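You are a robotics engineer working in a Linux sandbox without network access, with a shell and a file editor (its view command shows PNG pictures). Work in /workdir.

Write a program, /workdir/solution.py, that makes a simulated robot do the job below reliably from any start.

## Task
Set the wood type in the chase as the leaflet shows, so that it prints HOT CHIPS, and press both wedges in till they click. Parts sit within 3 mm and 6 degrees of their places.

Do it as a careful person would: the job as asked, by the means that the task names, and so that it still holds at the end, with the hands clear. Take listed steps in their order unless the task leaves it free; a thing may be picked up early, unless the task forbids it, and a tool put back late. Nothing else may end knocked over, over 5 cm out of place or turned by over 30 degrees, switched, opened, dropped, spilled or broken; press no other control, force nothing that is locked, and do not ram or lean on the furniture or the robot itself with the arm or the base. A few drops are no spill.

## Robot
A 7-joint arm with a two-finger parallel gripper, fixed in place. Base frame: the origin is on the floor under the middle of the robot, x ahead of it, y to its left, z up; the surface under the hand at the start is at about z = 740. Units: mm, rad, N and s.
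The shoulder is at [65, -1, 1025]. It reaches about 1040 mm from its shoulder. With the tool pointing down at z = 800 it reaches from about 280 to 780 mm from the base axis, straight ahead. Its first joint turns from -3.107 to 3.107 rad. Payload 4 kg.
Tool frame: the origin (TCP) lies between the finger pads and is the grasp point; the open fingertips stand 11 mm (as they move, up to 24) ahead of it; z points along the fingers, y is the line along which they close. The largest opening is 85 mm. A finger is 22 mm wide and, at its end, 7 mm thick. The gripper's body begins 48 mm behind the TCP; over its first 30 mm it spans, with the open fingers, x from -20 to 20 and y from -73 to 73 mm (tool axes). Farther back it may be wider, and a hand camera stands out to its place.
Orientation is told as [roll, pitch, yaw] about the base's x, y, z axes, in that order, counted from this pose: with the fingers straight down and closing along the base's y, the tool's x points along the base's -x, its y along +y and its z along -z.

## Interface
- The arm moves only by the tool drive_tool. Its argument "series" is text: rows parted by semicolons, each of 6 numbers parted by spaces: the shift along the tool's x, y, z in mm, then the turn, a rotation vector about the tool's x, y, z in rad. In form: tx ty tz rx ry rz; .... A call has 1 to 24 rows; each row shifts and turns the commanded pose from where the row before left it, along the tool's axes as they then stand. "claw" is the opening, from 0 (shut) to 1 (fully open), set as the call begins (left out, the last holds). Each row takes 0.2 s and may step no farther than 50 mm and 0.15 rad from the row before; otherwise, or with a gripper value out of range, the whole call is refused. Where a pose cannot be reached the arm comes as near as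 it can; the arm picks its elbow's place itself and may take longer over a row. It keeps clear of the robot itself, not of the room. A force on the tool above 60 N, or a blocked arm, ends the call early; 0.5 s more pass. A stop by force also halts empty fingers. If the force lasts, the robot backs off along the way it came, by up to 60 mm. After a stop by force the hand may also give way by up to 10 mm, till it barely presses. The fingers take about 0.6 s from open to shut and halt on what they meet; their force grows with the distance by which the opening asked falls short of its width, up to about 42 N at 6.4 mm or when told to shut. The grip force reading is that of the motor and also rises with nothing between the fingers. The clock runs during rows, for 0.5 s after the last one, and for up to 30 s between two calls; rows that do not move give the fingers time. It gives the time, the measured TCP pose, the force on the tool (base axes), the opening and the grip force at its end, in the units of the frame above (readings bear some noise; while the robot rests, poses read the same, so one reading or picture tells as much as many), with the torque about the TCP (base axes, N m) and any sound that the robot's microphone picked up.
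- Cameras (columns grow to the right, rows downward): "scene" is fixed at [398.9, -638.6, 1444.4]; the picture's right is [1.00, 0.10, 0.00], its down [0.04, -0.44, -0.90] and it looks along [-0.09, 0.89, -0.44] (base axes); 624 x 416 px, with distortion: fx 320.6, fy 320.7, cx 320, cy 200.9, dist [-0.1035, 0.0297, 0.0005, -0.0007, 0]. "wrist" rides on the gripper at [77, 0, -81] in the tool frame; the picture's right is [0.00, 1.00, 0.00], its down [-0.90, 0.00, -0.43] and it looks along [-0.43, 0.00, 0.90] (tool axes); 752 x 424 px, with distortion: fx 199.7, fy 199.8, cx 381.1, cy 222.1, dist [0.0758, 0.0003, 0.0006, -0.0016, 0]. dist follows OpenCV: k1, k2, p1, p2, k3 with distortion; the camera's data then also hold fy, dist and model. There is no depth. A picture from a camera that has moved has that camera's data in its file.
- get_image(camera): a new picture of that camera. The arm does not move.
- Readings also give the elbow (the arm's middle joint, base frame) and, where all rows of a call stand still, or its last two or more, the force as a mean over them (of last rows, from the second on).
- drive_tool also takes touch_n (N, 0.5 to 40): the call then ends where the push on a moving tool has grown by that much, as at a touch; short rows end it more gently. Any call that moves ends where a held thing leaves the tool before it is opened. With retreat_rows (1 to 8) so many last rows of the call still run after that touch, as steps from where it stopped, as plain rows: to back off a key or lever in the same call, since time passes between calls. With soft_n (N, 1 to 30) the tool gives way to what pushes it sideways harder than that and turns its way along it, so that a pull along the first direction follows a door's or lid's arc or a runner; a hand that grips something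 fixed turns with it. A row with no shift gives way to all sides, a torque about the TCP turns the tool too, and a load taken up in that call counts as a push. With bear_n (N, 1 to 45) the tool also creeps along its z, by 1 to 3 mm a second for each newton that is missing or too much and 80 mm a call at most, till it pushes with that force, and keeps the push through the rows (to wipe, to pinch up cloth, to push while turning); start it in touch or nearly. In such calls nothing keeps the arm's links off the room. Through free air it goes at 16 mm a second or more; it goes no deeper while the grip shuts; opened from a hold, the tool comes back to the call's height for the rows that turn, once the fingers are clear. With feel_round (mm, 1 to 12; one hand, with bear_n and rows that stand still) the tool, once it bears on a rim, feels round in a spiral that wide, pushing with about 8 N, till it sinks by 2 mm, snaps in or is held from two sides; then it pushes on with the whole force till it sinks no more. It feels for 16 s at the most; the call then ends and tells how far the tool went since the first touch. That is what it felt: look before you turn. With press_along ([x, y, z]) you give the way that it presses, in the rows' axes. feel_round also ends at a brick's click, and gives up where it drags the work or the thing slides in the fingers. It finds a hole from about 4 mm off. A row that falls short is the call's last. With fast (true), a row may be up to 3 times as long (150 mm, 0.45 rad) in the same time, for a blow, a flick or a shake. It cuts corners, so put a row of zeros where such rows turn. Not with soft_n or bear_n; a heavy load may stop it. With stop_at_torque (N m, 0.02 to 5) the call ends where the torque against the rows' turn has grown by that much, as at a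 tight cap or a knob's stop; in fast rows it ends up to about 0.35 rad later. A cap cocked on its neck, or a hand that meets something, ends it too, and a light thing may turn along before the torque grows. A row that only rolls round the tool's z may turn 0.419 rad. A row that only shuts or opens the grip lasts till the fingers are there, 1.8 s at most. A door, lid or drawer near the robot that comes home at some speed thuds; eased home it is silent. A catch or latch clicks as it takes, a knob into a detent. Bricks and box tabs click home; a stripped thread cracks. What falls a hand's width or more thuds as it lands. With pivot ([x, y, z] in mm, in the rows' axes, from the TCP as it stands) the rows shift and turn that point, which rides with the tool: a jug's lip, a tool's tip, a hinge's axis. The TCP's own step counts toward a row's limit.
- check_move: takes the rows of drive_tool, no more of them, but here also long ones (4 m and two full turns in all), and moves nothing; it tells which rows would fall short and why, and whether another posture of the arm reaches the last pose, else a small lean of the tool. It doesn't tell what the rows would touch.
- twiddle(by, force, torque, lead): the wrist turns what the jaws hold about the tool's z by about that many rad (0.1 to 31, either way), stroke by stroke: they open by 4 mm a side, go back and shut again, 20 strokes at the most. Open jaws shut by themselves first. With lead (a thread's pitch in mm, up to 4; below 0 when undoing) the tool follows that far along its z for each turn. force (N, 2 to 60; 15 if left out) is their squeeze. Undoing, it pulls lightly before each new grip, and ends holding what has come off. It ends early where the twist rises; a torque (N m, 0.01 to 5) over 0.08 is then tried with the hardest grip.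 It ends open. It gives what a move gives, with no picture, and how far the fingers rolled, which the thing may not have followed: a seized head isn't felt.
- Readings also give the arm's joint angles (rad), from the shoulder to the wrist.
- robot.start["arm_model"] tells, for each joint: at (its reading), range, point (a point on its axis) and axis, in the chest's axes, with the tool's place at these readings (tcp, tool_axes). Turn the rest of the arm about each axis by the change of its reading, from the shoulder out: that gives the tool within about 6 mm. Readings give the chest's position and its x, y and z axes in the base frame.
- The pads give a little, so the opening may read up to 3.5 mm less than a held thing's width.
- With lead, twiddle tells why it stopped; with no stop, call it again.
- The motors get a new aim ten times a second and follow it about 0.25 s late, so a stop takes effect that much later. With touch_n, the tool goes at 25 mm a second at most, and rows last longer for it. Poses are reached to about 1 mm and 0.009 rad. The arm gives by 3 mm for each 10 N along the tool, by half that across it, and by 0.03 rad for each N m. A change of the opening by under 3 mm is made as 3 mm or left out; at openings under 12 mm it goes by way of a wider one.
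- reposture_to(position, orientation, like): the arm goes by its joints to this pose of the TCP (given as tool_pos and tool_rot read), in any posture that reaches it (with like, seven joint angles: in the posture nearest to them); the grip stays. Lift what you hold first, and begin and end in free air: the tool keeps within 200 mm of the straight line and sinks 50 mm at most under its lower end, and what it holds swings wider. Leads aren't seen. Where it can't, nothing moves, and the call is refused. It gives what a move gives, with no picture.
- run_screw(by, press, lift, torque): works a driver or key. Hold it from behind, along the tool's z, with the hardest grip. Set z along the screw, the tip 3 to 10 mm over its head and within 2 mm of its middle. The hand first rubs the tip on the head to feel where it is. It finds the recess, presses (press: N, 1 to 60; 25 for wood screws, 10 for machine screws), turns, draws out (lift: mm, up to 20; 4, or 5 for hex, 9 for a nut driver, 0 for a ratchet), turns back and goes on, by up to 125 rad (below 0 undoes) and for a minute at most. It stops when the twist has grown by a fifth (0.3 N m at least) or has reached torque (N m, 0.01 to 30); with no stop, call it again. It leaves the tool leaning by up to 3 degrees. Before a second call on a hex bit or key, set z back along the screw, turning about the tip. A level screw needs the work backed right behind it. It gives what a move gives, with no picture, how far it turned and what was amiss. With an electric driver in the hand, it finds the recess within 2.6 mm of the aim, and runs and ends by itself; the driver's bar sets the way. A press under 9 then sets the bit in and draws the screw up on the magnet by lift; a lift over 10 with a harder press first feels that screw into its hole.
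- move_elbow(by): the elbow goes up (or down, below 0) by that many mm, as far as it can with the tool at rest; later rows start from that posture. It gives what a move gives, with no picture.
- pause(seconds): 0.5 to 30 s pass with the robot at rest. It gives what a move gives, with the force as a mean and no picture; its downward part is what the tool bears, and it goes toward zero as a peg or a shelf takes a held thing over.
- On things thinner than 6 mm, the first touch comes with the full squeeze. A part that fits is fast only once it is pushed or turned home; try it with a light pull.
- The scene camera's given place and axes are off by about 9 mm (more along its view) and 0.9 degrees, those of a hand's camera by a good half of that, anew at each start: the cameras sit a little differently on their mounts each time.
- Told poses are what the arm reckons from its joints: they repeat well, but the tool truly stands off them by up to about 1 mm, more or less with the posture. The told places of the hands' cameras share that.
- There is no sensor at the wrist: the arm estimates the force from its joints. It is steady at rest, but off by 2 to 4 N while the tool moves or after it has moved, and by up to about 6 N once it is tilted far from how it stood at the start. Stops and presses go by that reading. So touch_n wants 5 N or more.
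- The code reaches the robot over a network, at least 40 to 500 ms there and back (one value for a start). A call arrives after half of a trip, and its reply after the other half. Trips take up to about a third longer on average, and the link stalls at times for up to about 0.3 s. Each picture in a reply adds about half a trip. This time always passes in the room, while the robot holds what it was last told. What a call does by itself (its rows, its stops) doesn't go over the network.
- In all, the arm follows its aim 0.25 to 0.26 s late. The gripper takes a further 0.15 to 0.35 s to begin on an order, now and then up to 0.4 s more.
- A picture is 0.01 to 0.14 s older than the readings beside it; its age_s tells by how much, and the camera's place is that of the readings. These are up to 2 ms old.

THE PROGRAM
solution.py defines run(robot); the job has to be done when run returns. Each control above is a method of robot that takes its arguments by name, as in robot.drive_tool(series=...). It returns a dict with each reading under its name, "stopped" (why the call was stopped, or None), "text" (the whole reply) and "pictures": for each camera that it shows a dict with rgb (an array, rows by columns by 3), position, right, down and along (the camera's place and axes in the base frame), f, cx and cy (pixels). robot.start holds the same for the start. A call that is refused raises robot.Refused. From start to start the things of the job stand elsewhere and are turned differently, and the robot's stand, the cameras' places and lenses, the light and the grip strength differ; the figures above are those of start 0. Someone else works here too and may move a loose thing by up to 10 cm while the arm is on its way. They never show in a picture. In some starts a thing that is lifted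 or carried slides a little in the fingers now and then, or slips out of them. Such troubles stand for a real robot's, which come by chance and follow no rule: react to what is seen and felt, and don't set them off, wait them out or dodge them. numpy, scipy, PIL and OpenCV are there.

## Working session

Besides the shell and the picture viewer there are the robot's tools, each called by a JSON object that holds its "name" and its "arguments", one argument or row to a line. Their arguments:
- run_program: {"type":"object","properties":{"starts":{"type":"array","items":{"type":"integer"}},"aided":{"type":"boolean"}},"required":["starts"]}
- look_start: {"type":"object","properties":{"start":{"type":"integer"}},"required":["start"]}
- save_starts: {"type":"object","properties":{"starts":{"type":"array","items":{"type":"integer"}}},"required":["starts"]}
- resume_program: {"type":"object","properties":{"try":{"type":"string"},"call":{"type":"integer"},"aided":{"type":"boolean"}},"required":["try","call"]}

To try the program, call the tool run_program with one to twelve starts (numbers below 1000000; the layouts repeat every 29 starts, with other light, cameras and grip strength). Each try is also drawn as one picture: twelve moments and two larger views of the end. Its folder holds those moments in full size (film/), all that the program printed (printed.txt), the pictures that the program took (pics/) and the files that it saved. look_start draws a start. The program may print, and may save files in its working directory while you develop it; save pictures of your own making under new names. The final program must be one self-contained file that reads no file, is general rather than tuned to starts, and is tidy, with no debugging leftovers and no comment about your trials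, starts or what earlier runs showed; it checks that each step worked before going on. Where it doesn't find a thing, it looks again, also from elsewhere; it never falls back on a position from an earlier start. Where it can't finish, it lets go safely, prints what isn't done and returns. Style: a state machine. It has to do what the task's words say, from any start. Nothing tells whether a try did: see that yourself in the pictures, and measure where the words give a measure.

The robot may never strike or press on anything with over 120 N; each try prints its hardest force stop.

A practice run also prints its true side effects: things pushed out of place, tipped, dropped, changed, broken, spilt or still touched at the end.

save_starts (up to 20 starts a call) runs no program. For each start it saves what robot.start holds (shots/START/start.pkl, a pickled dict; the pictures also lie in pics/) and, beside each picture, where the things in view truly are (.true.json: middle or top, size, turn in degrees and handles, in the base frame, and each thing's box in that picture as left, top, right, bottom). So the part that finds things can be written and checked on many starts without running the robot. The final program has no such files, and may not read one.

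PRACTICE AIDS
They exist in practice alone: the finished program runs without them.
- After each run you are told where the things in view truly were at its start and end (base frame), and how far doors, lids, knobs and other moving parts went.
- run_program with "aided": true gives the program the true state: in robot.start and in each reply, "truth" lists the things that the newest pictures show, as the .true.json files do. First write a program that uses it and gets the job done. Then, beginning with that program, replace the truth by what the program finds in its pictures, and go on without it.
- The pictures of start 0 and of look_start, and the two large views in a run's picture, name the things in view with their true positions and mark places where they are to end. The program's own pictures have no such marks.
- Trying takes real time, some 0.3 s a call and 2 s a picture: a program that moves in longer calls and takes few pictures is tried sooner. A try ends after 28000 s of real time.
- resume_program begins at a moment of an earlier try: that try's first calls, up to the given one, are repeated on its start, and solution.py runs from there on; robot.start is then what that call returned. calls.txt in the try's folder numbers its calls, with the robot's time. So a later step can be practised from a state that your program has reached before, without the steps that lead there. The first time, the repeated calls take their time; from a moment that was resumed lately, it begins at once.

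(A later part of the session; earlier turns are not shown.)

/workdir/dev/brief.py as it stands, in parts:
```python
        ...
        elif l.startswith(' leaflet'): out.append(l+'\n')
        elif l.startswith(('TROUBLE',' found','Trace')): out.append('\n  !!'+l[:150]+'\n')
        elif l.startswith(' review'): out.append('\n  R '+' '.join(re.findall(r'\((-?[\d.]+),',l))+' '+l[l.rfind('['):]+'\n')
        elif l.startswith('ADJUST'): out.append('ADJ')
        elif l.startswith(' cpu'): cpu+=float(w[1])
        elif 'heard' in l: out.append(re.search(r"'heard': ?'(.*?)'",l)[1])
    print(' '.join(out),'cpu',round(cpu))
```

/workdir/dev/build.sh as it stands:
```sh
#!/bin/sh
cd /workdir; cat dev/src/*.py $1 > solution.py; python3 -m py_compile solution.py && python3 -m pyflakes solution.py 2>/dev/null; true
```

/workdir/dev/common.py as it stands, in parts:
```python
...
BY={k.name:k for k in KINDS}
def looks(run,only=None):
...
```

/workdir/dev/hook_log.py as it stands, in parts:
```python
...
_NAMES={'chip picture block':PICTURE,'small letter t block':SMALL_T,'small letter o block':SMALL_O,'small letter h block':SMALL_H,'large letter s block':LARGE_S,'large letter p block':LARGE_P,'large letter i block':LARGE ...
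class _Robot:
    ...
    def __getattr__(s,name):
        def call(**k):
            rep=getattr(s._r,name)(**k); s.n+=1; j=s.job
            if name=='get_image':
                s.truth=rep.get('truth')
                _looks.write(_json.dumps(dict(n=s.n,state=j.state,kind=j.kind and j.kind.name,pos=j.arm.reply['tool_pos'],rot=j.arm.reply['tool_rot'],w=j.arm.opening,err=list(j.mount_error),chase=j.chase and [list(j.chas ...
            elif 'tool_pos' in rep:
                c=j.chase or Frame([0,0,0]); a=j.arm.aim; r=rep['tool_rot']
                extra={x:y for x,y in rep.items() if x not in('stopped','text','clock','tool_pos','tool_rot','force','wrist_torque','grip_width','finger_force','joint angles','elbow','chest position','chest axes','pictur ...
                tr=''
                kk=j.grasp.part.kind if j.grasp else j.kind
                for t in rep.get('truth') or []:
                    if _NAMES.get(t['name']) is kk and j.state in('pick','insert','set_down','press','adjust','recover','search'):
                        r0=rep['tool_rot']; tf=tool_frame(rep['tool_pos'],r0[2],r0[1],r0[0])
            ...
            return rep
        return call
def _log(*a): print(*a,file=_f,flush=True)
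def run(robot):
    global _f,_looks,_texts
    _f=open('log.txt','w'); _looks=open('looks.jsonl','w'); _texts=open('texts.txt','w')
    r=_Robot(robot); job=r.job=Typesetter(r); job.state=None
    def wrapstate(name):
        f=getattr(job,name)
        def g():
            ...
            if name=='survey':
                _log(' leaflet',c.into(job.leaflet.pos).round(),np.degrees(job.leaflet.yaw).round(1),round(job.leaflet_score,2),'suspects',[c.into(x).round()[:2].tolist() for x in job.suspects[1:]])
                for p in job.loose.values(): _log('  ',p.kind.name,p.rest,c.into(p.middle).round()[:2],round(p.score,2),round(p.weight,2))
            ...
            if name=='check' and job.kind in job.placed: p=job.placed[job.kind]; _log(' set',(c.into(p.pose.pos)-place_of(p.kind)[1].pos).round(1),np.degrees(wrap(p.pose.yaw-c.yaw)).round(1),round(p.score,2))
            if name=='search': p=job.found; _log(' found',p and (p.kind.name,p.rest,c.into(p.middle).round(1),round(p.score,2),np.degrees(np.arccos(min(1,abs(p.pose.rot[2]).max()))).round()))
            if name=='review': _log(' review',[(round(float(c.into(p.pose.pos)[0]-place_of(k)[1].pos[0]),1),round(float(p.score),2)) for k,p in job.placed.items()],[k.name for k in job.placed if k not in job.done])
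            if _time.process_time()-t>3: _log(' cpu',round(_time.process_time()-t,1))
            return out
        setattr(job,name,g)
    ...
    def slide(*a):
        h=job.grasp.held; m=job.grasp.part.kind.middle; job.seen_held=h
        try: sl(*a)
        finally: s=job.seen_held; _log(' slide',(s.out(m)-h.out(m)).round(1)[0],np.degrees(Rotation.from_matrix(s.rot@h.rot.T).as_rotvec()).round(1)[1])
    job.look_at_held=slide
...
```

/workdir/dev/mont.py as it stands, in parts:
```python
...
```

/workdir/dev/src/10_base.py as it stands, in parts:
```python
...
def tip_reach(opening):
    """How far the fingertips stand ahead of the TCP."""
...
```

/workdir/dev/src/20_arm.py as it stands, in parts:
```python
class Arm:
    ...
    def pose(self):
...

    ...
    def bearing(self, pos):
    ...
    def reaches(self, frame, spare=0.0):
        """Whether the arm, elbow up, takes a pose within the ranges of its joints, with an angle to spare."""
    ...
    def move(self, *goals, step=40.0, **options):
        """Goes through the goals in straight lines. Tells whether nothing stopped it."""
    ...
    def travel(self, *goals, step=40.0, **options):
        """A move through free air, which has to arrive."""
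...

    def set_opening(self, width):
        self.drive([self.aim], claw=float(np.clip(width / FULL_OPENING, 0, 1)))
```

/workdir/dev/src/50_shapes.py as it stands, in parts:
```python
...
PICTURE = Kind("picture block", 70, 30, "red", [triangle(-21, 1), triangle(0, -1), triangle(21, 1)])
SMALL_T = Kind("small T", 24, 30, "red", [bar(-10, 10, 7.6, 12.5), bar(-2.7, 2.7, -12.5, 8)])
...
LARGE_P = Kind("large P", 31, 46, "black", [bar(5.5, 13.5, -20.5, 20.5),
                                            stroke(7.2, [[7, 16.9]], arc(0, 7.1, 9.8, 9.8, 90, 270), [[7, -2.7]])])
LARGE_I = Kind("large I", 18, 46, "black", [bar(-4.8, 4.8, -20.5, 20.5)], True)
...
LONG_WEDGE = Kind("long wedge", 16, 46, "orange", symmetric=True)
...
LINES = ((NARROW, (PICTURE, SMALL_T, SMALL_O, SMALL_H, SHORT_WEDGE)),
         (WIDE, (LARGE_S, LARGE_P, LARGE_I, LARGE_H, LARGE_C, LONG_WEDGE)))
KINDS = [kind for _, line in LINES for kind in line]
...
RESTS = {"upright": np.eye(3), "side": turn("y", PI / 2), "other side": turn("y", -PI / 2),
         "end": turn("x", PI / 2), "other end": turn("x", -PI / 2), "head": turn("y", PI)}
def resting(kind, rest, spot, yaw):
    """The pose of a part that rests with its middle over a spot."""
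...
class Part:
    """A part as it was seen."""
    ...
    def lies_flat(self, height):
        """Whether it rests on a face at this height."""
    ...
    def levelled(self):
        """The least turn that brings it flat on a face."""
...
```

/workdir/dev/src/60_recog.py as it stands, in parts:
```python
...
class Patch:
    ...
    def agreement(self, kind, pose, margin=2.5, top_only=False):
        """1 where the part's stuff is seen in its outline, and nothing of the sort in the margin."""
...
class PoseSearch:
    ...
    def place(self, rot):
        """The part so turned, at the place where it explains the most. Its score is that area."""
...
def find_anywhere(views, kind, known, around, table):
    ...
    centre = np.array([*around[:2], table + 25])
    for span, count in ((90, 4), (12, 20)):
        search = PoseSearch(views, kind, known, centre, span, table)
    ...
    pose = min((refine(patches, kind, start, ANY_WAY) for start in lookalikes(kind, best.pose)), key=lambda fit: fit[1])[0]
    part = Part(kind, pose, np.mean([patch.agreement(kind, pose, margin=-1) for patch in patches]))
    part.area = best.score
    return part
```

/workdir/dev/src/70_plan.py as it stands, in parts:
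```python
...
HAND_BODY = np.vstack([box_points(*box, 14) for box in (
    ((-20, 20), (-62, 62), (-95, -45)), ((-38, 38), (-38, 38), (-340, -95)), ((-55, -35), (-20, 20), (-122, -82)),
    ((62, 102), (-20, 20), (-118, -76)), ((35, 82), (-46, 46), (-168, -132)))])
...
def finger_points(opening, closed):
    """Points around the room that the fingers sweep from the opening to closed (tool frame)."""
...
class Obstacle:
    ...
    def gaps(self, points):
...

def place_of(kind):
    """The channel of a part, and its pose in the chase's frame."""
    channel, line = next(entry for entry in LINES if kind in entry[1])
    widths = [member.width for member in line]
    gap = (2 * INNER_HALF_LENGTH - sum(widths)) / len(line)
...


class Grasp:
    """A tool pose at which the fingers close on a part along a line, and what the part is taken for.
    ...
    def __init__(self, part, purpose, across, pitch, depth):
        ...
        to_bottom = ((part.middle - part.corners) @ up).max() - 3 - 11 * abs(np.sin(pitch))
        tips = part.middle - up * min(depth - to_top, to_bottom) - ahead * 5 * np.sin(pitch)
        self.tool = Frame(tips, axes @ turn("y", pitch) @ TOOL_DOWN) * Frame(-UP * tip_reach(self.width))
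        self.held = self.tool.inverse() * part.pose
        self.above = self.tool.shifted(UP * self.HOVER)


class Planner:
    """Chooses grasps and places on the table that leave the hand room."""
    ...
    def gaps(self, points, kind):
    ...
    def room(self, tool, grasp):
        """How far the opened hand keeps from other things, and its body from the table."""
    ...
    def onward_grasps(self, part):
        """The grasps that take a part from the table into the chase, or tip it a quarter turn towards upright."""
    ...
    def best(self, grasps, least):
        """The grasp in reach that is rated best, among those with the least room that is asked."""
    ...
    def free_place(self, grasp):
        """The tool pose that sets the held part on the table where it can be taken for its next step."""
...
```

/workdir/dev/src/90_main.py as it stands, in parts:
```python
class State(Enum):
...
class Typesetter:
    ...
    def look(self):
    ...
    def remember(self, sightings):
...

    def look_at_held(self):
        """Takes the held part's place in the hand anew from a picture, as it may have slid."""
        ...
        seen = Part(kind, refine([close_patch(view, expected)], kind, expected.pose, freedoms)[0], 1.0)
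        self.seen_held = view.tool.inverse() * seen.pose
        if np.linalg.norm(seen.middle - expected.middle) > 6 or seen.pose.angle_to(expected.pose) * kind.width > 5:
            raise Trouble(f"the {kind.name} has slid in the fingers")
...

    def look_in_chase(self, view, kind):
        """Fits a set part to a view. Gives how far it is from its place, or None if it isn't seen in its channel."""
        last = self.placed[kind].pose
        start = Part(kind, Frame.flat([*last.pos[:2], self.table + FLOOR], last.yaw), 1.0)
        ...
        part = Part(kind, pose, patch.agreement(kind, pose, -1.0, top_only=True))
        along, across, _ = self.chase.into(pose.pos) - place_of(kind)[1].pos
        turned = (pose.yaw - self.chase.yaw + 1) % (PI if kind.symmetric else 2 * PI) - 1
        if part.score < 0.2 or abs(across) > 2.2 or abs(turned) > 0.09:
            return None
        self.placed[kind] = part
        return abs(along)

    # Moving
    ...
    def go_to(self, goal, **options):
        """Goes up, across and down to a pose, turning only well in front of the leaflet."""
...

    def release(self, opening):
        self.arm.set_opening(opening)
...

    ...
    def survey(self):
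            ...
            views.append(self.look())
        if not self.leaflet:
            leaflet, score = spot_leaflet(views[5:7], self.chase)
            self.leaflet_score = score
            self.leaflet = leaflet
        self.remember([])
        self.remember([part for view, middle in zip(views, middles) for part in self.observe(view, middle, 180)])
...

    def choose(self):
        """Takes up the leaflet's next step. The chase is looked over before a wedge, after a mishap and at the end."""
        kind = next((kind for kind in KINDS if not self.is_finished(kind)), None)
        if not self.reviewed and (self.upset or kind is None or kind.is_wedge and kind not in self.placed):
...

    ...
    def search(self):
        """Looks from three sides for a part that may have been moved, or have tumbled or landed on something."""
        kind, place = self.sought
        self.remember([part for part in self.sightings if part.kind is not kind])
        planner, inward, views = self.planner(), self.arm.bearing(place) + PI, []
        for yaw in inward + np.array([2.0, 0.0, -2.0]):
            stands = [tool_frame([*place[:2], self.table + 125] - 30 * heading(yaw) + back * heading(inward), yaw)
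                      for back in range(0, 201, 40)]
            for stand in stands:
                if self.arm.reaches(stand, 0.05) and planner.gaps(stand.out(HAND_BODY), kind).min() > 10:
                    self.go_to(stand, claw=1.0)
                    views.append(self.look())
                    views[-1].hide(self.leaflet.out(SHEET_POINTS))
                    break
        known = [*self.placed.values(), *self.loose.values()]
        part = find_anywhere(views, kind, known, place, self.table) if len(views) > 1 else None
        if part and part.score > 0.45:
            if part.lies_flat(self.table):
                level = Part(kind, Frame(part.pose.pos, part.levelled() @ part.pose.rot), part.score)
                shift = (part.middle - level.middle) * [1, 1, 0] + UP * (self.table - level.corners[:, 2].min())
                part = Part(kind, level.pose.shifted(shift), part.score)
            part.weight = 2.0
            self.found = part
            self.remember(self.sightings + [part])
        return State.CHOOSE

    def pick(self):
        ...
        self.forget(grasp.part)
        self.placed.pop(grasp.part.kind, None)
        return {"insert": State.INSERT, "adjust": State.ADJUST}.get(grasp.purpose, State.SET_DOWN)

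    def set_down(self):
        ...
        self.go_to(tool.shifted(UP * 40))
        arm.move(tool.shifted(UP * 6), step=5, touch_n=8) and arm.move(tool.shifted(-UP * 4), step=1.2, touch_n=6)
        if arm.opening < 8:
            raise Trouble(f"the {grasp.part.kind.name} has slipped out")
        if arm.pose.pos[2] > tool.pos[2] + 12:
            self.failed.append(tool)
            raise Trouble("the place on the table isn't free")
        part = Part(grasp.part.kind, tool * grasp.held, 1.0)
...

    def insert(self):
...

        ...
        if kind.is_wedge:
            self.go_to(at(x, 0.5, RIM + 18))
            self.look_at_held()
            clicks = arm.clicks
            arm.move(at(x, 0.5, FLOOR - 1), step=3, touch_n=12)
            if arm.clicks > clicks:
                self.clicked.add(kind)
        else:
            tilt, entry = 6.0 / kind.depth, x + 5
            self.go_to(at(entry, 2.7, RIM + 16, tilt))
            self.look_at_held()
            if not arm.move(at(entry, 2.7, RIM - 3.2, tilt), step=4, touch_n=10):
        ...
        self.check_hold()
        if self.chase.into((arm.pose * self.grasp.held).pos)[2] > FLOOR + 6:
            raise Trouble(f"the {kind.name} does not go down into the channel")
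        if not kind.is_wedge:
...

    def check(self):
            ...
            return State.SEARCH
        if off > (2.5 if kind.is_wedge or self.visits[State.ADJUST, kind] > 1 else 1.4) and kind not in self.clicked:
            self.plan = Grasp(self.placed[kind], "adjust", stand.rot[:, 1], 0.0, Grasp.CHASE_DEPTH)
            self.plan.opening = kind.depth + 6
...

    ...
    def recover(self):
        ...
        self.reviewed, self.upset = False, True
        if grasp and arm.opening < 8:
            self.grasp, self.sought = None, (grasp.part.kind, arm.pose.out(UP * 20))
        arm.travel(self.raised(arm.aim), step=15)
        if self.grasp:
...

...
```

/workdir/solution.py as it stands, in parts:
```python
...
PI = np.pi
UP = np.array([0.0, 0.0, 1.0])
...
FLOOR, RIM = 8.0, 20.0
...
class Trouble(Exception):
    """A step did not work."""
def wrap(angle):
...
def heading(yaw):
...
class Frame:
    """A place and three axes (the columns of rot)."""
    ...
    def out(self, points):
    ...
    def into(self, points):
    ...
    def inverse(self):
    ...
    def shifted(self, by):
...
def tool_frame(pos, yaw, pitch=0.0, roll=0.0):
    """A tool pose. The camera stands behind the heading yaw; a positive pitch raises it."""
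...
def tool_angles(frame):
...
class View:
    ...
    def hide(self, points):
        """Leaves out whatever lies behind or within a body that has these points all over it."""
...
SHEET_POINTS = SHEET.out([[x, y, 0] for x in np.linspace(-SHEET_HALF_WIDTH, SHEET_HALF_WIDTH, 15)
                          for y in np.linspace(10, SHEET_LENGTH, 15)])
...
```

View /tmp/a.png

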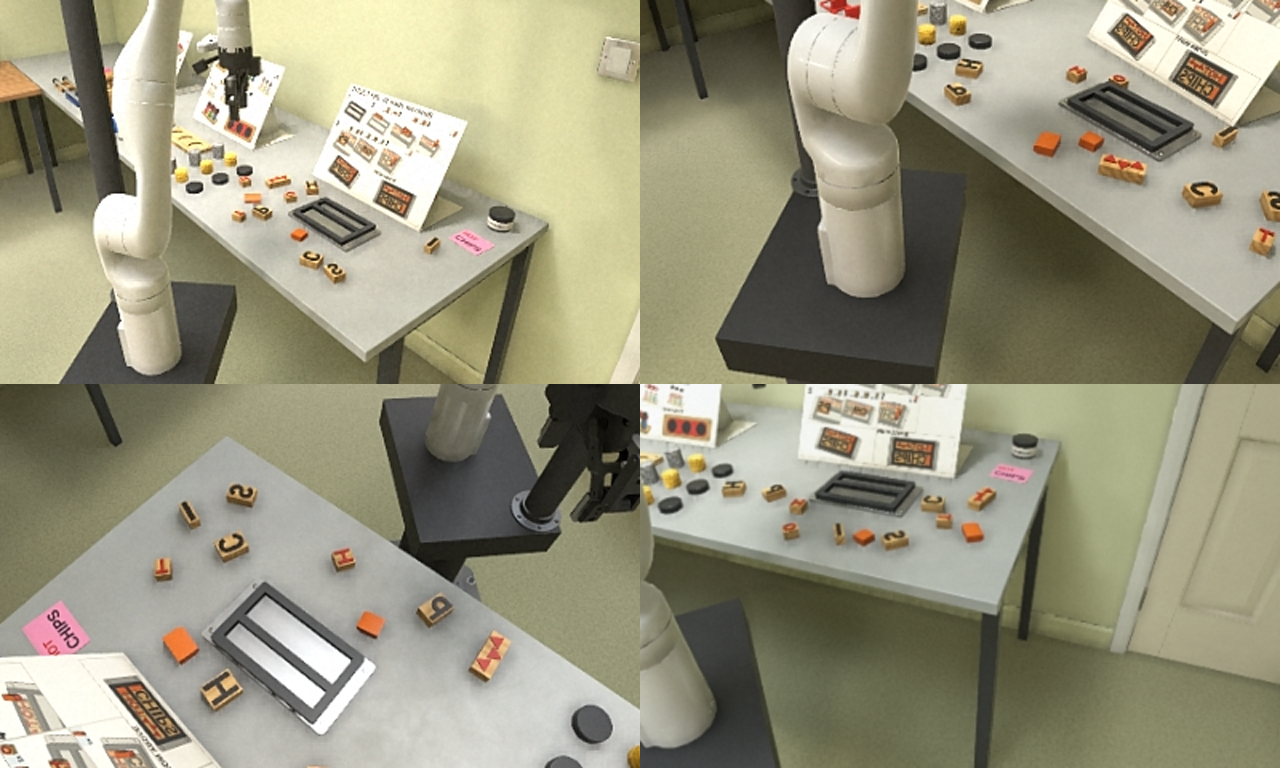

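```bash
cd /workdir/dev; cp -r src src_v1; python3 - <<'E'
import re
def sub(f,a,b):
    s=open(f).read(); assert s.count(a)==1,(f,a,s.count(a)); open(f,'w').write(s.replace(a,b))
m='src/90_main.py'
sub('src/20_arm.py','''    def set_opening(self, width):''','''    def rest(self, seconds):
        self.reply = self.robot.pause(seconds=seconds)

    def set_opening(self, width):''')
sub('src/60_recog.py','''    part = Part(kind, pose, np.mean([patch.agreement(kind, pose, margin=-1) for patch in patches]))
    part.area = best.score
    return part
''','''    return Part(kind, pose, np.mean([patch.agreement(kind, pose, margin=-1) for patch in patches]))
''')
sub('src/60_recog.py','for span, count in ((90, 4), (12, 20)):','for span, count in ((115, 4), (14, 20)):')
sub('src/70_plan.py','''def place_of(kind):
    """The channel of a part, and its pose in the chase's frame."""
    channel, line = next(entry for entry in LINES if kind in entry[1])
''','''def line_of(kind):
    return next(entry for entry in LINES if kind in entry[1])


def place_of(kind):
    """The channel of a part, and its pose in the chase's frame."""
    channel, line = line_of(kind)
''')
sub(m,'''        self.seen_held = view.tool.inverse() * seen.pose
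''','')
sub(m,'''    def look_in_chase(self, view, kind):
        """Fits a set part to a view. Gives how far it is from its place, or None if it isn't seen in its channel."""
''','''    def off_place(self, part):
        """How far a part is from its place, or None if it doesn't stand in its channel the right way round."""
        along, across, height = self.chase.into(part.pose.pos) - place_of(part.kind)[1].pos
        turned = (part.pose.yaw - self.chase.yaw + 1) % (PI if part.kind.symmetric else 2 * PI) - 1
        if part.pose.rot[2, 2] < 0.995 or abs(height) > 3 or abs(across) > 2.2 or abs(turned) > 0.09:
            return None
        return abs(along)

    def look_in_chase(self, view, kind):
        """Fits a set part to a view. Gives how far it is from its place, or None if it isn't seen in its channel."""
''')
sub(m,'''        along, across, _ = self.chase.into(pose.pos) - place_of(kind)[1].pos
        turned = (pose.yaw - self.chase.yaw + 1) % (PI if kind.symmetric else 2 * PI) - 1
        if part.score < 0.2 or abs(across) > 2.2 or abs(turned) > 0.09:
            return None
        self.placed[kind] = part
        return abs(along)
''','''        off = self.off_place(part) if part.score > 0.2 else None
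        if off is not None:
            self.placed[kind] = part
        return off
''')
sub(m,'''        if not self.leaflet:
            leaflet, score = spot_leaflet(views[5:7], self.chase)
            self.leaflet_score = score
            self.leaflet = leaflet
''','''        for pair in (views[5:7], views[4:6], views[6:8]):
            if not self.leaflet:
                leaflet, score = spot_leaflet(pair, self.chase)
                self.leaflet = leaflet if score > 0.6 else None
        if not self.leaflet:
            raise Trouble("the leaflet is not in sight")
''')
sub(m,'''        """Takes up the leaflet's next step. The chase is looked over before a wedge, after a mishap and at the end."""
''','''        """Takes up the leaflet's next step, but first clears away a part that has landed on something.

        The chase is looked over before a wedge, after a mishap and at the end."""
        for part in self.loose.values():
            if not part.lies_flat(self.table):
                self.kind = part.kind
                return State.LOCATE
''')
sub(m,'''        kind, place = self.sought
        self.remember([part for part in self.sightings if part.kind is not kind])
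        planner, inward, views = self.planner(), self.arm.bearing(place) + PI, []
        for yaw in inward + np.array([2.0, 0.0, -2.0]):
            stands = [tool_frame([*place[:2], self.table + 125] - 30 * heading(yaw) + back * heading(inward), yaw)
                      for back in range(0, 201, 40)]
            for stand in stands:
                if self.arm.reaches(stand, 0.05) and planner.gaps(stand.out(HAND_BODY), kind).min() > 10:
                    self.go_to(stand, claw=1.0)
                    views.append(self.look())
                    views[-1].hide(self.leaflet.out(SHEET_POINTS))
                    break
        known = [*self.placed.values(), *self.loose.values()]
        part = find_anywhere(views, kind, known, place, self.table) if len(views) > 1 else None
        if part and part.score > 0.45:
            if part.lies_flat(self.table):
                level = Part(kind, Frame(part.pose.pos, part.levelled() @ part.pose.rot), part.score)
                shift = (part.middle - level.middle) * [1, 1, 0] + UP * (self.table - level.corners[:, 2].min())
                part = Part(kind, level.pose.shifted(shift), part.score)
            part.weight = 2.0
            self.found = part
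            self.remember(self.sightings + [part])
        return State.CHOOSE
''','''        kind, place = self.sought
        self.remember([part for part in self.sightings if part.kind is not kind])
        views = self.look_round(place)
        if len(views) < 2:
            return State.CHOOSE
        part = find_anywhere(views, kind, [*self.placed.values(), *self.loose.values()], place, self.table)
        if part.score > 0.25 and np.linalg.norm((part.middle - place)[:2]) > 45:
            self.sought = (kind, part.middle)
            return State.SEARCH
        if part.score < 0.45:
            return State.CHOOSE
        off = self.off_place(part)
        if off is not None and off < 2.5:
            self.placed[kind] = part
            self.done.add(kind)
        else:
            self.found = part.laid_on(self.table) if part.lies_flat(self.table) else part
            self.found.weight = 2.0
            self.remember(self.sightings + [self.found])
        return State.CHOOSE
''')
sub(m,'''    def look_at_held(self):''','''    def look_round(self, place):
        """Views a place from up to three sides, from as near as the leaflet and the arm's reach allow."""
        planner, inward, views = self.planner(), self.arm.bearing(place) + PI, []
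        for yaw in inward + np.array([2.0, 0.0, -2.0]):
            for back in range(0, 201, 40):
                stand = tool_frame([*place[:2], self.table + 125] - 30 * heading(yaw) + back * heading(inward), yaw)
                if self.arm.reaches(stand, 0.05) and planner.gaps(stand.out(HAND_BODY), None).min() > 10:
                    self.go_to(stand, claw=1.0)
                    views.append(self.look())
                    views[-1].hide(self.leaflet.out(SHEET_POINTS))
                    break
        return views

    def look_at_held(self):''')
s=open('src/50_shapes.py').read()
s=s.rstrip('\n')+'''

    def laid_on(self, height):
        """The same part, flat on a face at this height."""
        level = Part(self.kind, Frame(self.pose.pos, self.levelled() @ self.pose.rot), self.score)
        shift = (self.middle - level.middle) * [1, 1, 0] + UP * (height - level.corners[:, 2].min())
        return Part(self.kind, level.pose.shifted(shift), self.score)
'''
open('src/50_shapes.py','w').write(s)
sub(m,'''        self.placed.pop(grasp.part.kind, None)
''','''        self.placed.pop(grasp.part.kind, None)
        self.clicked.discard(grasp.part.kind)
''')
sub(m,'''        arm.move(tool.shifted(UP * 6), step=5, touch_n=8) and arm.move(tool.shifted(-UP * 4), step=1.2, touch_n=6)
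        if arm.opening < 8:
            raise Trouble(f"the {grasp.part.kind.name} has slipped out")
        if arm.pose.pos[2] > tool.pos[2] + 12:
            self.failed.append(tool)
''','''        if arm.move(tool.shifted(UP * 6), step=5, touch_n=8):
            arm.move(tool.shifted(-UP * 4), step=1.2, touch_n=6)
        if self.has_lost_hold():
            raise Trouble(f"the {grasp.part.kind.name} has slipped out")
        if arm.pose.pos[2] > tool.pos[2] + 12 and not grasp.was_blocked:
            grasp.was_blocked = True
            self.failed.append(tool)
''')
sub('src/70_plan.py','''        self.above = self.tool.shifted(UP * self.HOVER)
''','''        self.above = self.tool.shifted(UP * self.HOVER)
        self.was_blocked = False
''')
sub(m,'''    def release(self, opening):''','''    def has_lost_hold(self):
        """Gives the fingers time to shut on nothing."""
        self.arm.rest(1.0)
        return self.arm.opening < 8

    def held_height(self):
        """How far the held part's foot is above the channel's floor."""
        return self.chase.into((self.arm.pose * self.grasp.held).pos)[2] - FLOOR

    def release(self, opening):''')
sub(m,'''            self.go_to(at(x, 0.5, RIM + 18))
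            self.look_at_held()
            clicks = arm.clicks
            arm.move(at(x, 0.5, FLOOR - 1), step=3, touch_n=12)
            if arm.clicks > clicks:
''','''            clicks = arm.clicks
            for aside, push in ((0.3, 12), (1.0, 18)):
                if self.held_height() > 6 or aside < 1:
                    self.go_to(at(x + aside, 0.5, RIM + 18))
                    self.look_at_held()
                    arm.move(at(x + aside, 0.5, FLOOR - 1), step=3, touch_n=push)
            if arm.clicks > clicks:
''')
sub(m,'''        if self.chase.into((arm.pose * self.grasp.held).pos)[2] > FLOOR + 6:
''','''        if self.held_height() > 6:
''')
sub(m,'''            for aside, push in ((0.3, 12), (1.0, 18)):
                if self.held_height() > 6 or aside < 1:
                    self.go_to(at(x + aside, 0.5, RIM + 18))
                    self.look_at_held()
                    arm.move(at(x + aside, 0.5, FLOOR - 1), step=3, touch_n=push)
''','''            for aside, push in ((0.3, 12), (1.0, 18)):
                self.go_to(at(x + aside, 0.5, RIM + 18))
                self.look_at_held()
                arm.move(at(x + aside, 0.5, FLOOR - 1), step=3, touch_n=push)
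                if self.held_height() < 6:
                    break
''')
sub(m,'''        if off > (2.5 if kind.is_wedge or self.visits[State.ADJUST, kind] > 1 else 1.4) and kind not in self.clicked:
''','''        locked = line_of(kind)[1][-1] in self.clicked
        if off > (2.5 if kind.is_wedge or self.visits[State.ADJUST, kind] > 1 else 1.4) and not locked:
''')
sub(m,'''        if grasp and arm.opening < 8:
            self.grasp, self.sought = None, (grasp.part.kind, arm.pose.out(UP * 20))
''','''        if grasp and self.has_lost_hold():
            self.grasp, self.sought, self.suspects = None, (grasp.part.kind, arm.pose.out(UP * 20)), []
''')
h='hook_log.py'
sub(h,"round(job.leaflet_score,2)","round(_last['leaflet'],2)")
sub(h,'''        h=job.grasp.held; m=job.grasp.part.kind.middle; job.seen_held=h
        try: sl(*a)
        finally: s=job.seen_held; _log(''','''        if _DROP and _rng.random()<_DROP and job.visits[State.RECOVER,job.kind]<3:
            x,y=_rng.uniform([-95,-60],[95,55])
            if _rng.random()<.5: x,y=place_of(job.kind)[1].pos[:2]+_rng.uniform(-12,12,2)
            a=job.arm; ang=tool_angles(a.aim)
            for _ in range(50):
                t=tool_frame(job.chase.out([x,y,85]),ang[2]+_rng.uniform(-.7,.7),*(_rng.uniform(-.6,.6,2)*(_rng.random()<.7)))
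                if a.reaches(t,.05) and job.planner().gaps(t.out(HAND_BODY),None).min()>15: break
            job.go_to(t); a.set_opening(85); a.travel(a.aim.shifted(UP*25)); a.set_opening(0); _log(' INJECT',round(x),round(y)); raise Trouble('injected drop')
        h=job.grasp.held; m=job.grasp.part.kind.middle; _last['pose']=job.arm.pose*h
        try: sl(*a)
        finally: s=job.arm.pose.inverse()*_last['pose']; _log(''')
sub(h,'''def _log(*a):''','''_last={}; _DROP=0.0
_refine,_spot,_anywhere=refine,spot_leaflet,find_anywhere
def refine(*a,**k): r=_refine(*a,**k); _last['pose']=r[0]; return r
def spot_leaflet(*a,**k): r=_spot(*a,**k); _last['leaflet']=r[1]; return r
def find_anywhere(*a,**k): r=_anywhere(*a,**k); _last['found']=r; return r
def _log(*a):''')
sub(h,'''    global _f,_looks,_texts
''','''    global _f,_looks,_texts,_rng
    _rng=np.random.default_rng(int(robot.start['pictures']['wrist']['rgb'].sum()))
''')
sub(h,'''            if name=='search': p=job.found; _log(' found',p and (p.kind.name,p.rest,c.into(p.middle).round(1),round(p.score,2),np.degrees(np.arccos(min(1,abs(p.pose.rot[2]).max()))).round()))
''','''            if name=='search':
                p=_last.pop('found',None); tr=p and next((f"true {c.into(t['centre']).round().tolist()} tilt {t['tilt']} yaw {round(t['yaw']-np.degrees(c.yaw))}" for t in r.truth or [] if _NAMES.get(t['name']) is p.kind),'')
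                _log(' found',p and f"{p.kind.name} {p.rest} {c.into(p.middle).round().tolist()} tilt {np.degrees(np.arccos(p.pose.rot[2,2].clip(-1,1))):.0f} yaw {np.degrees(wrap(p.pose.yaw-c.yaw)):.0f} sc {p.score:.2f} {tr} ->{out.name}".replace('.0,',',').replace('.0]',']').replace(', ',','))
''')
s=open(h).read()
s=s.replace('''def _log(*a):''','''def _pose(p): return [p.kind.name,p.pose.pos.tolist(),p.pose.rot.tolist(),float(p.score)]
def _log(*a):''').replace("truth=s.truth))","truth=s.truth,known=[_pose(p) for p in [*j.placed.values(),*j.loose.values()]],sought=j.sought and [j.sought[0].name,list(j.sought[1])]))")
open(h,'w').write(s)
sub('brief.py','''        elif l.startswith(('TROUBLE',' found','Trace')): out.append('\\n  !!'+l[:150]+'\\n')''','''        elif l.startswith(('TROUBLE',' found','Trace')): out.append('\\n  !!'+l.replace('TROUBLE ','').replace('the arm was stopped on its way (stopped in ','(').replace('; the commanded pose is now the measured one','')[:130]+'\\n')''')
sub('brief.py',"print(' '.join(out),","print(re.sub(r'\\n\\s*\\n','\\n',' '.join(out)),")
E
sed 's/_DROP=0.0/_DROP=0.35/' hook_log.py > hook_drop.py; ./build.sh dev/hook_drop.py; grep -n "_DROP=" ../solution.py
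```

```text
1539:_last={}; _DROP=0.35
```

{"name": "run_program", "arguments": {
  "starts": [1,4],
  "aided": true
}}

```text
start 1: the program ran to its end; ended at 615 s after 358 calls; force stops 0; side effects: none; picture: runs/011_start1/film.png
truly, at the start (base frame, mm): chip picture block middle [232.0, 501.0, 752.0], turned 77.0 degrees; small letter t block middle [636.0, 392.0, 752.0], turned 95.0 degrees; small letter o block middle [388.0, 605.0, 752.0], turned -99.0 degrees; small letter h block middle [283.0, 772.0, 752.0], turned -53.0 degrees; large letter s block middle [515.0, 245.0, 752.0], turned 95.0 degrees; large letter p block middle [462.0, 531.0, 752.0], turned -132.0 degrees; large letter i block middle [628.0, 287.0, 752.0], turned 143.0 degrees; large letter h block middle [219.0, 600.0, 752.0], turned 131.0 degrees; large letter c block middle [427.0, 123.0, 752.0], turned -68.0 degrees; short wedge middle [109.0, 541.0, 748.0], turned -142.0 degrees; long wedge middle [548.0, 351.0, 748.0], turned 52.0 degrees
truly, at the end (base frame, mm): chip picture block middle [384.0, 508.0, 760.0], turned -45.0 degrees; small letter t block middle [417.0, 475.0, 760.0], turned -45.0 degrees; small letter o block middle [435.0, 457.0, 760.0], turned 135.0 degrees; small letter h block middle [455.0, 437.0, 760.0], turned -45.0 degrees; large letter s block middle [333.0, 486.0, 760.0], turned 135.0 degrees; large letter p block middle [354.0, 465.0, 760.0], turned -44.0 degrees; large letter i block middle [372.0, 447.0, 760.0], turned 135.0 degrees; large letter h block middle [391.0, 427.0, 760.0], turned 135.0 degrees; large letter c block middle [416.0, 402.0, 760.0], turned 135.0 degrees; short wedge middle [470.0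, 422.0, 765.0], turned -45.0 degrees; long wedge middle [434.0, 385.0, 765.0], turned -45.0 degrees; title type leaflet middle [547.0, 665.0, 873.0], turned -48.0 degrees; proof card middle [744.0, 398.0, 741.0], turned -52.0 degrees; tube lid middle [46.0, 668.0, 748.0], turned -45.0 degrees; tube lid middle [108.0, 730.0, 748.0], turned -45.0 degrees
INSERT: injected drop
The type is set and both wedges have clicked.

start 4: the program ran to its end; ended at 2282 s after 847 calls; force stops 0; side effects: none; picture: runs/011_start4/film.png
truly, at the start (base frame, mm): chip picture block middle [138.0, 533.0, 752.0], turned -154.0 degrees; small letter t block middle [249.0, 442.0, 752.0], turned 1.0 degrees; small letter o block middle [204.0, 703.0, 752.0], turned -8.0 degrees; small letter h block middle [50.0, 680.0, 752.0], turned -92.0 degrees; large letter s block middle [284.0, 350.0, 752.0], turned -32.0 degrees; large letter p block middle [75.0, 611.0, 752.0], turned 65.0 degrees; large letter i block middle [449.0, 246.0, 752.0], turned -57.0 degrees; large letter h block middle [197.0, 487.0, 752.0], turned 29.0 degrees; large letter c block middle [406.0, 326.0, 752.0], turned -93.0 degrees; short wedge middle [55.0, 537.0, 748.0], turned 115.0 degrees; long wedge middle [527.0, 418.0, 748.0], turned -118.0 degrees; proof card middle [673.0, 468.0, 741.0], turned -52.0 degrees
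truly, at the end (base frame, mm): chip picture block middle [314.0, 579.0, 760.0], turned -45.0 degrees; small letter t block middle [347.0, 546.0, 760.0], turned -45.0 degrees; small letter o block middle [364.0, 528.0, 760.0], turned 135.0 degrees; small letter h block middle [384.0, 509.0, 760.0], turned 135.0 degrees; large letter s block middle [262.0, 557.0, 760.0], turned -45.0 degrees; large letter p block middle [250.0, 406.0, 755.0], turned 140.0 degrees; large letter i block middle [449.0, 246.0, 752.0], turned -57.0 degrees; large letter h block middle [197.0, 487.0, 752.0], turned 29.0 degrees; large letter c block middle [406.0, 326.0, 752.0], turned -93.0 degrees; short wedge middle [400.0, 493.0, 765.0], turned 135.0 degrees; long wedge middle [527.0, 418.0, 748.0], turned -118.0 degrees; title type leaflet middle [455.0, 757.0, 873.0], turned -36.0 degrees; proof card middle [673.0, 468.0, 741.0], turned -52.0 degrees; tube lid middle [-25.0, 739.0, 748.0], turned -45.0 degrees; tube lid middle [37.0, 801.0, 748.0], turned -45.0 degrees
INSERT: injected drop
INSERT: injected drop
SET_DOWN: there is no room to set the small T down
INSERT: injected drop
PICK: the fingers met something on their way to the small T
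SET_DOWN: there is no room to set the small T down
INSERT: injected drop
INSERT: injected drop
INSERT: injected drop
SET_DOWN: there is no room to set the large P down
SET_DOWN: there is no room to set the large P down
SET_DOWN: there is no room to set the large P down
SET_DOWN: there is no room to set the large P down
SET_DOWN: there is no room to set the large P down
SET_DOWN: there is no room to set the large P down
SET_DOWN: there is no room to set the large P down
SET_DOWN: there is no room to set the large P down
SET_DOWN: there is no room to set the large P down
Not done: large P, large I, large H, large C, long wedge
```

```bash
cd /workdir; python3 dev/brief.py 011; grep -n -B9 -A6 -m1 "no room" runs/011_start4/log.txt | cut -c1-200
```

```text
== 011_start1
 leaflet [-50. 158.   0.] -47.9 0.88 suspects [[267.0, 220.0]]
 pictu:in/.82 s1.0,0.6 =1.4 | sT:sh/p-0.15/.81 sT:in/.79 s-2.1,-1.6 =-0.9 | sO:sh/p-0.15/.77 sO:in/.78 s0.6,-0.8 =-0.4 | sH:sh/p0.6/.63 sH:in/.75 s0.9,0.0 =0.7 | 
  R -0.4 -0.8 -0.7 0.6 []
 short:sh/p0/.97 short:ti/.98 short:in/.97 s-0.1,1.4 =-1.1 | snap S:in/.89 s-0.7,-0.3 =0.7 | P:in/.92 s0.2,0.2 =-1.3 | I:in/.78 s-1.5,-4.2 =0.1 | H:in/.77 s-0.3,-0.7 =-1.4 | ADJ =-0.2 | C:in/.85 
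  !!injected drop
  !! found large C upright [140,15,11] tilt 2 yaw 9 sc 0.81 true [139,15,13] tilt 0 yaw 9 ->CHOOSE
  R -0.4 -0.7 -0.5 0.2 -0.6 -0.5 -0.8 -1.1 0.5 []
 C:in/.56 s-1.6,4.8 =-0.7 | 
  R -0.3 -0.5 -0.4 0.4 -0.3 -0.3 -0.6 -0.9 0.2 0.1 []
 longw:ti/.95 longw:in/.97 s-1.0,1.4 =-0.9 | snap 
  R -0.4 -0.6 -0.5 0.4 -0.4 -0.5 -0.7 -1.0 0.1 1.0 -0.4 []
 cpu 46
== 011_start4
 leaflet [-58. 158.   0.] -35.9 0.83 suspects [[266.0, 218.0]]
 pictu:in/.85 
  !!injected drop
  !! found picture block upright [-82,-47,32] tilt 0 yaw 16 sc 0.84 true [-81,-48,32] tilt 0 yaw 16 ->CHOOSE
 pictu:sh/p-0.3/.84 
  !! found picture block upright [-182,-39,11] tilt 0 yaw -55 sc 0.83 true [-181,-40,12] tilt 0 yaw -55 ->CHOOSE
  R  []
 pictu:in/.84 s-0.6,0.0 =0.5 | sT:in/.8 
  !!injected drop
  !! found small T head [37,28,18] tilt 177 yaw -85 sc 0.99 true [37,28,20] tilt 180 yaw -85 ->CHOOSE
 sT:sh/p-0.15/.99 
  !! found small T head [-2,-164,10] tilt 178 yaw -155 sc 1.00 true [-2,-165,12] tilt 180 yaw 205 ->CHOOSE
  R 0.3 []
 sT:ti/.0 
  !! found small T side [-1,-164,11] tilt 87 yaw 20 sc 0.93 true [-1,-165,12] tilt 90 yaw -42 ->CHOOSE
 sT:ti/.93 
  !!there is no room to set the small T down
  !! found small T side [-0,-164,11] tilt 87 yaw 31 sc 0.94 true [0,-164,12] tilt 90 yaw -42 ->CHOOSE
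  R 0.3 []
 sT:ti/.94 
  !! found small T upright [-1,-163,11] tilt 1 yaw -155 sc 0.79 true [-1,-164,12] tilt 0 yaw 205 ->CHOOSE
 sT:in/.8 
  !!injected drop
  !! found small T head [43,33,28] tilt 129 yaw -1 sc 0.98 true [44,31,28] tilt 129 yaw 124 ->CHOOSE
 sT:sh/p0/.98/r2.2 
  !!the fingers met something on their way to the small T
  !! found small T side [23,28,25] tilt 88 yaw 86 sc 0.91 true [24,28,25] tilt 90 yaw 91 ->CHOOSE
 sT:sh/p0.15/.91 
  !! found small T side [-1,-164,11] tilt 88 yaw 16 sc 0.95 true [-1,-165,12] tilt 90 yaw -87 ->CHOOSE
  R 0.3 []
 sT:ti/.95 
  !!there is no room to set the small T down
  !! found small T side [0,-164,11] tilt 87 yaw 22 sc 0.94 true [1,-165,12] tilt 90 yaw -43 ->CHOOSE
  R 0.6 []
 sT:ti/.94 
  !! found small T upright [-1,-164,11] tilt 1 yaw -155 sc 0.79 true [-1,-165,12] tilt 0 yaw 205 ->CHOOSE
 sT:in/.78 s1.2,-2.3 =0.5 | sO:sh/p0.15/.76 sO:in/.8 
  !!injected drop
  !! found small O end [35,33,22] tilt 88 yaw 178 sc 0.91 true [35,32,23] tilt 90 yaw -2 ->CHOOSE
 sO:sh/p0/.91 
  !! found small O end [-1,-163,15] tilt 89 yaw -20 sc 0.93 true [0,-163,15] tilt 90 yaw 160 ->CHOOSE
  R 0.5 0.7 []
 sO:ti/.93 
  !! found small O upright [-1,-164,12] tilt 0 yaw -65 sc 0.74 true [-1,-165,12] tilt 0 yaw 115 ->CHOOSE
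 sO:in/.79 s-1.1,-1.0 =-0.8 | sH:sh/p0/.74 sH:in/.78 s-0.8,-0.6 =1.6 | ADJ =-0.9 | 
  R -0.3 -0.6 -0.7 -0.5 []
 short:ti/.97 short:in/.95 s0.1,0.1 =-0.4 | snap S:in/.88 s-0.5,2.0 =-1. | P:in/.9 
  !!injected drop
  !! found large P other side [52,-21,29] tilt 88 yaw -95 sc 0.95 true [52,-22,30] tilt 89 yaw -99 ->CHOOSE
 P:sh/p0/.95 
  !! found large P other side [30,-138,15] tilt 88 yaw -174 sc 0.99 true [31,-138,15] tilt 90 yaw -42 ->CHOOSE
  R -0.2 -0.5 -0.6 -0.4 -0.5 -0.3 []
 P:ti/.99 
  !! found large P upright [30,-140,11] tilt 1 yaw 20 sc 0.88 true [30,-140,12] tilt 0 yaw 20 ->CHOOSE
 P:in/.88 
  !!injected drop
  !! found large P head [5,143,10] tilt 179 yaw -8 sc 1.00 true [6,142,12] tilt 180 yaw -8 ->SEARCH
  !! found large P head [5,142,10] tilt 178 yaw 172 sc 0.99 true [6,142,12] tilt 180 yaw -8 ->CHOOSE
  R -0.1 -0.5 -0.6 -0.4 -0.4 -0.3 []
 P:sh/p0.75/.99 
  !! found large P head [29,-139,10] tilt 179 yaw -25 sc 1.00 true [30,-140,12] tilt 180 yaw -25 ->CHOOSE
 P:ti/.0 
  !! found large P other side [30,-138,15] tilt 90 yaw 28 sc 0.97 true [31,-140,15] tilt 90 yaw 184 ->CHOOSE
 P:ti/.97 
  !!there is no room to set the large P down
  !! found large P other side [30,-139,15] tilt 90 yaw -154 sc 0.97 true [31,-140,15] tilt 90 yaw 184 ->CHOOSE
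  R -0.4 -0.8 -0.8 -0.6 -0.7 -0.5 []
 P:ti/.97 
  !!there is no room to set the large P down
  !! found large P other side [30,-139,15] tilt 90 yaw 68 sc 0.98 true [31,-140,15] tilt 90 yaw 184 ->CHOOSE
  R -0.1 -0.5 -0.7 -0.5 -0.6 -0.3 []
 P:ti/.98 
  !!there is no room to set the large P down
  !! found large P other side [30,-138,15] tilt 90 yaw 153 sc 0.97 true [31,-140,15] tilt 90 yaw 184 ->CHOOSE
  R -0.2 -0.6 -0.7 -0.5 -0.5 -0.3 []
 P:ti/.97 
  !!there is no room to set the large P down
  !! found large P other side [30,-139,15] tilt 88 yaw 20 sc 0.96 true [31,-140,15] tilt 90 yaw 184 ->CHOOSE
  R -0.0 -0.5 -0.6 -0.4 -0.5 -0.2 []
 P:ti/.96 
  !!there is no room to set the large P down
  !! found large P other side [30,-138,15] tilt 90 yaw 131 sc 0.97 true [31,-140,15] tilt 90 yaw 184 ->CHOOSE
  R -0.3 -0.7 -0.7 -0.6 -0.7 -0.3 []
 P:ti/.97 
  !!there is no room to set the large P down
  !! found large P other side [31,-138,15] tilt 90 yaw -171 sc 0.97 true [31,-139,15] tilt 90 yaw 184 ->CHOOSE
  R -0.4 -0.8 -0.8 -0.6 -0.7 -0.6 []
 P:ti/.97 
  !!there is no room to set the large P down
  !! found large P other side [29,-139,15] tilt 88 yaw 23 sc 0.97 true [31,-140,15] tilt 90 yaw 184 ->CHOOSE
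  R -0.3 -0.7 -0.8 -0.6 -0.5 -0.4 []
 P:ti/.97 
  !!there is no room to set the large P down
  !! found large P other side [31,-138,15] tilt 90 yaw 54 sc 0.97 true [31,-139,15] tilt 90 yaw 184 ->CHOOSE
  R -0.4 -0.7 -0.8 -0.6 -0.6 -0.5 []
 P:ti/.97 
  !!there is no room to set the large P down
 cpu 367
205-  163 t425 rows24 cl0.6 at[22.0,-100.2,125.4] miss[-8.1,64.7,0.5] rpy[0.3,-0.1,-14.5] F[1.3,2.3,-1.6] w51.2 j[0.9,1.0]   
206-  164 t430 rows14 cl0.6 at[13.5,-157.5,73.8] miss[-8.3,-57.5,-51.1] rpy[-0.2,54.3,24.4] F[1.7,1.6,-1.0] w51.2 j[1.1,2.3]   
207-  165 t431 rows1  at[13.6,-157.5,68.9] miss[0.2,0.0,-4.1] rpy[-0.2,54.3,24.4] F[1.3,1.6,-0.6] w51.2 j[1.1,2.3]   
208- plan small T side tip pitch 0.95 score 0.93 [  -0.7 -164.    12. ] room 8.0
209-PICK small T
210-  166 t432 rows3 cl0.46 at[13.4,-157.6,56.5] miss[-0.1,-0.1,-11.6] rpy[-0.2,54.3,24.4] F[3.0,1.3,1.2] w39.3 j[1.0,2.3]  T[-0.6,-165.1,11.8]/90  
211-  167 t435 rows7 to10 at[13.2,-158.1,26.3] miss[-0.2,-0.5,-29.7] rpy[-0.2,54.3,24.4] F[2.1,1.9,0.5] w39.3 j[1.0,2.3]  T[-0.6,-165.1,11.8]/90  
212-  168 t436 rows1 cl0 at[13.2,-158.1,26.6] miss[-0.2,-0.5,0.7] rpy[-0.2,54.3,24.4] F[2.1,1.8,0.5] w30.0 j[1.0,2.3]  T[-0.6,-163.7,11.8]/90  
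213-SET_DOWN small T
214:TROUBLE there is no room to set the small T down
215-RECOVER small T
216-  169 t439 rows1 se1 at[13.1,-158.1,26.6] miss[-0.3,-0.6,0.7] rpy[-0.2,54.3,24.4] F[2.1,1.8,0.6] w30.0 j[1.0,2.3]  T[-0.7,0.1,-0.2]/90  
217-  170 t441 rows4  at[13.9,-157.7,76.1] miss[0.4,-0.2,50.2] rpy[-0.2,54.3,24.4] F[2.5,1.6,0.7] w30.0 j[1.1,2.3]  T[-0.7,0.3,0.3]/90  
218-SET_DOWN small T
219-  171 t442 rows1  at[13.6,-159.4,66.0] miss[0.0,-1.9,-10.5] rpy[-0.1,54.3,25.0] F[3.6,2.3,-0.4] w30.0 j[1.1,2.3]  T[0.2,0.0,0.4]/90  
220-  172 t445 rows7 to8 at[13.5,-159.1,32.5] miss[-0.2,-0.3,-34.0] rpy[-0.1,54.3,24.9] F[3.6,1.9,-0.9] w30.0 j[1.0,2.3]  T[-0.4,0.4,-0.1]/90  
```

```bash
cd /workdir/dev; cat > t21.py <<'E'
from common import *
class FA(Arm):
    def __init__(s): s.shoulder=np.array([60,0,1025.]); s.aim=tool_frame([0,0,0],-PI/4)
V,T=looks('011_start4',lambda s:s['state']=='search' and s['kind']=='large P' and s['n']>700)
v=V[0]; known=[Part(BY[n],Frame(p,r),sc) for n,p,r,sc in v.s['known']]
c=v.chase; loose={p.kind:p for p in known}
for k in KINDS:
  for rest in RESTS:
    if rest=='upright': continue
    part=Part(k,resting(k,rest,c.out([30,-139,0]),0.3),1)
    P=Planner(FA(),c,v.leaflet,{k:part},{},[])
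    out=[]
    for g in P.onward_grasps(part):
        try: t=P.free_place(g); out.append(Part(k,t*g.held,1).rest+f' {P.room(t,g):.1f}')
        except Trouble as e: out.append('X')
    if k in(SMALL_T,LARGE_P,LARGE_I,PICTURE,LONG_WEDGE): print(k.name,rest,out)
E
python3 t21.py
```

```text
picture block side ['X', 'X']
picture block other side ['X', 'X']
picture block end ['X', 'X']
picture block other end ['X', 'X']
picture block head ['side 8.0', 'side 8.0', 'other side 8.0', 'other side 8.0']
small T side ['X', 'X']
small T other side ['X', 'X']
small T end ['X', 'X']
small T other end ['X', 'X']
small T head ['side 8.0', 'X', 'other side 8.0', 'X']
large P side ['X', 'X']
large P other side ['X', 'X']
large P end ['X', 'X']
large P other end ['X', 'X']
large P head ['side 8.0', 'side 8.0', 'other side 8.0', 'other side 8.0']
large I side ['X', 'X']
large I other side ['X', 'X']
large I end ['X', 'X']
large I other end ['X', 'X']
large I head ['X', 'X', 'X', 'X']
long wedge side ['upright 8.0', 'upright 8.0']
long wedge other side ['upright 8.0', 'upright 8.0']
long wedge end ['upright 8.0', 'upright 8.0']
long wedge other end ['upright 8.0', 'upright 8.0']
long wedge head ['X', 'X', 'X', 'X']
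```

```bash
cd /workdir/dev; cat > t22.py <<'E'
from common import *
for k,rest in((SMALL_T,'side'),(LARGE_P,'side'),(LONG_WEDGE,'side'),(LARGE_I,'head')):
    part=Part(k,resting(k,rest,np.zeros(3),0.),1)
    _,ac,top=part.pose.rot.T
    g=Grasp(part,'tip',np.cross(UP,top) if rest!='head' else ac,0.95,18)
    tool=tool_frame([0,0,0],0,0.95-PI/2); p=Part(k,tool*g.held,1); tool=tool.shifted(-UP*p.corners[:,2].min())
    print(k.name,p.rest,g.width,tip_reach(g.width),tool.pos, tool.out(finger_points(round(g.opening),round(g.width)))[:,2].min(), tool.out(HAND_BODY)[:,2].min(), 'pick',g.tool.out(finger_points(round(g.opening),round(g.width)))[:,2].min(),g.tool.out(HAND_BODY)[:,2].min())
    b=tool.out(HAND_BODY); print(HAND_BODY[b[:,2].argmin()])
E
python3 t22.py
```

```text
small T upright 30.0 24.100090059605318 [ 0.         0.        26.9363094] 0.9344084919504105 29.424212636032657 pick 3.0 28.92634596753505
[102. -20. -76.]
large P upright 46.0 22.08409400572038 [ 0.          0.         25.29646695] 0.9344084919504141 27.784370188208456 pick 4.05241394733239 28.806089101896653
[102. -20. -76.]
long wedge upright 46.0 22.08409400572038 [ 0.          0.         30.89646695] 6.534408491950408 33.38437018820845 pick 3.0 27.753675154564263
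[102. -20. -76.]
large I side 46.0 22.08409400572038 [ 0.          0.         22.89646695] -1.4655915080495845 25.384370188208457 pick 3.0 27.753675154564263
[102. -20. -76.]
```

```bash
cd /workdir/dev; python3 - <<'E'
def sub(f,a,b):
    s=open(f).read(); assert s.count(a)==1,(f,a,s.count(a)); open(f,'w').write(s.replace(a,b))
sub('src/70_plan.py','''        tips = part.middle - up * min(depth - to_top, to_bottom) - ahead * 5 * np.sin(pitch)
''','''        to_back = ((part.middle - part.corners) @ ahead).max() - 11 if purpose == "tip" else np.inf
        tips = part.middle - up * min(depth - to_top, to_bottom) - ahead * min(5 * np.sin(pitch), to_back)
''')
E
python3 t21.py | grep -c X; python3 t21.py | grep X;  sed 's/_DROP=0.0/_DROP=0.35/' hook_log.py > hook_drop.py; ./build.sh dev/hook_drop.py
```

```text
0
```

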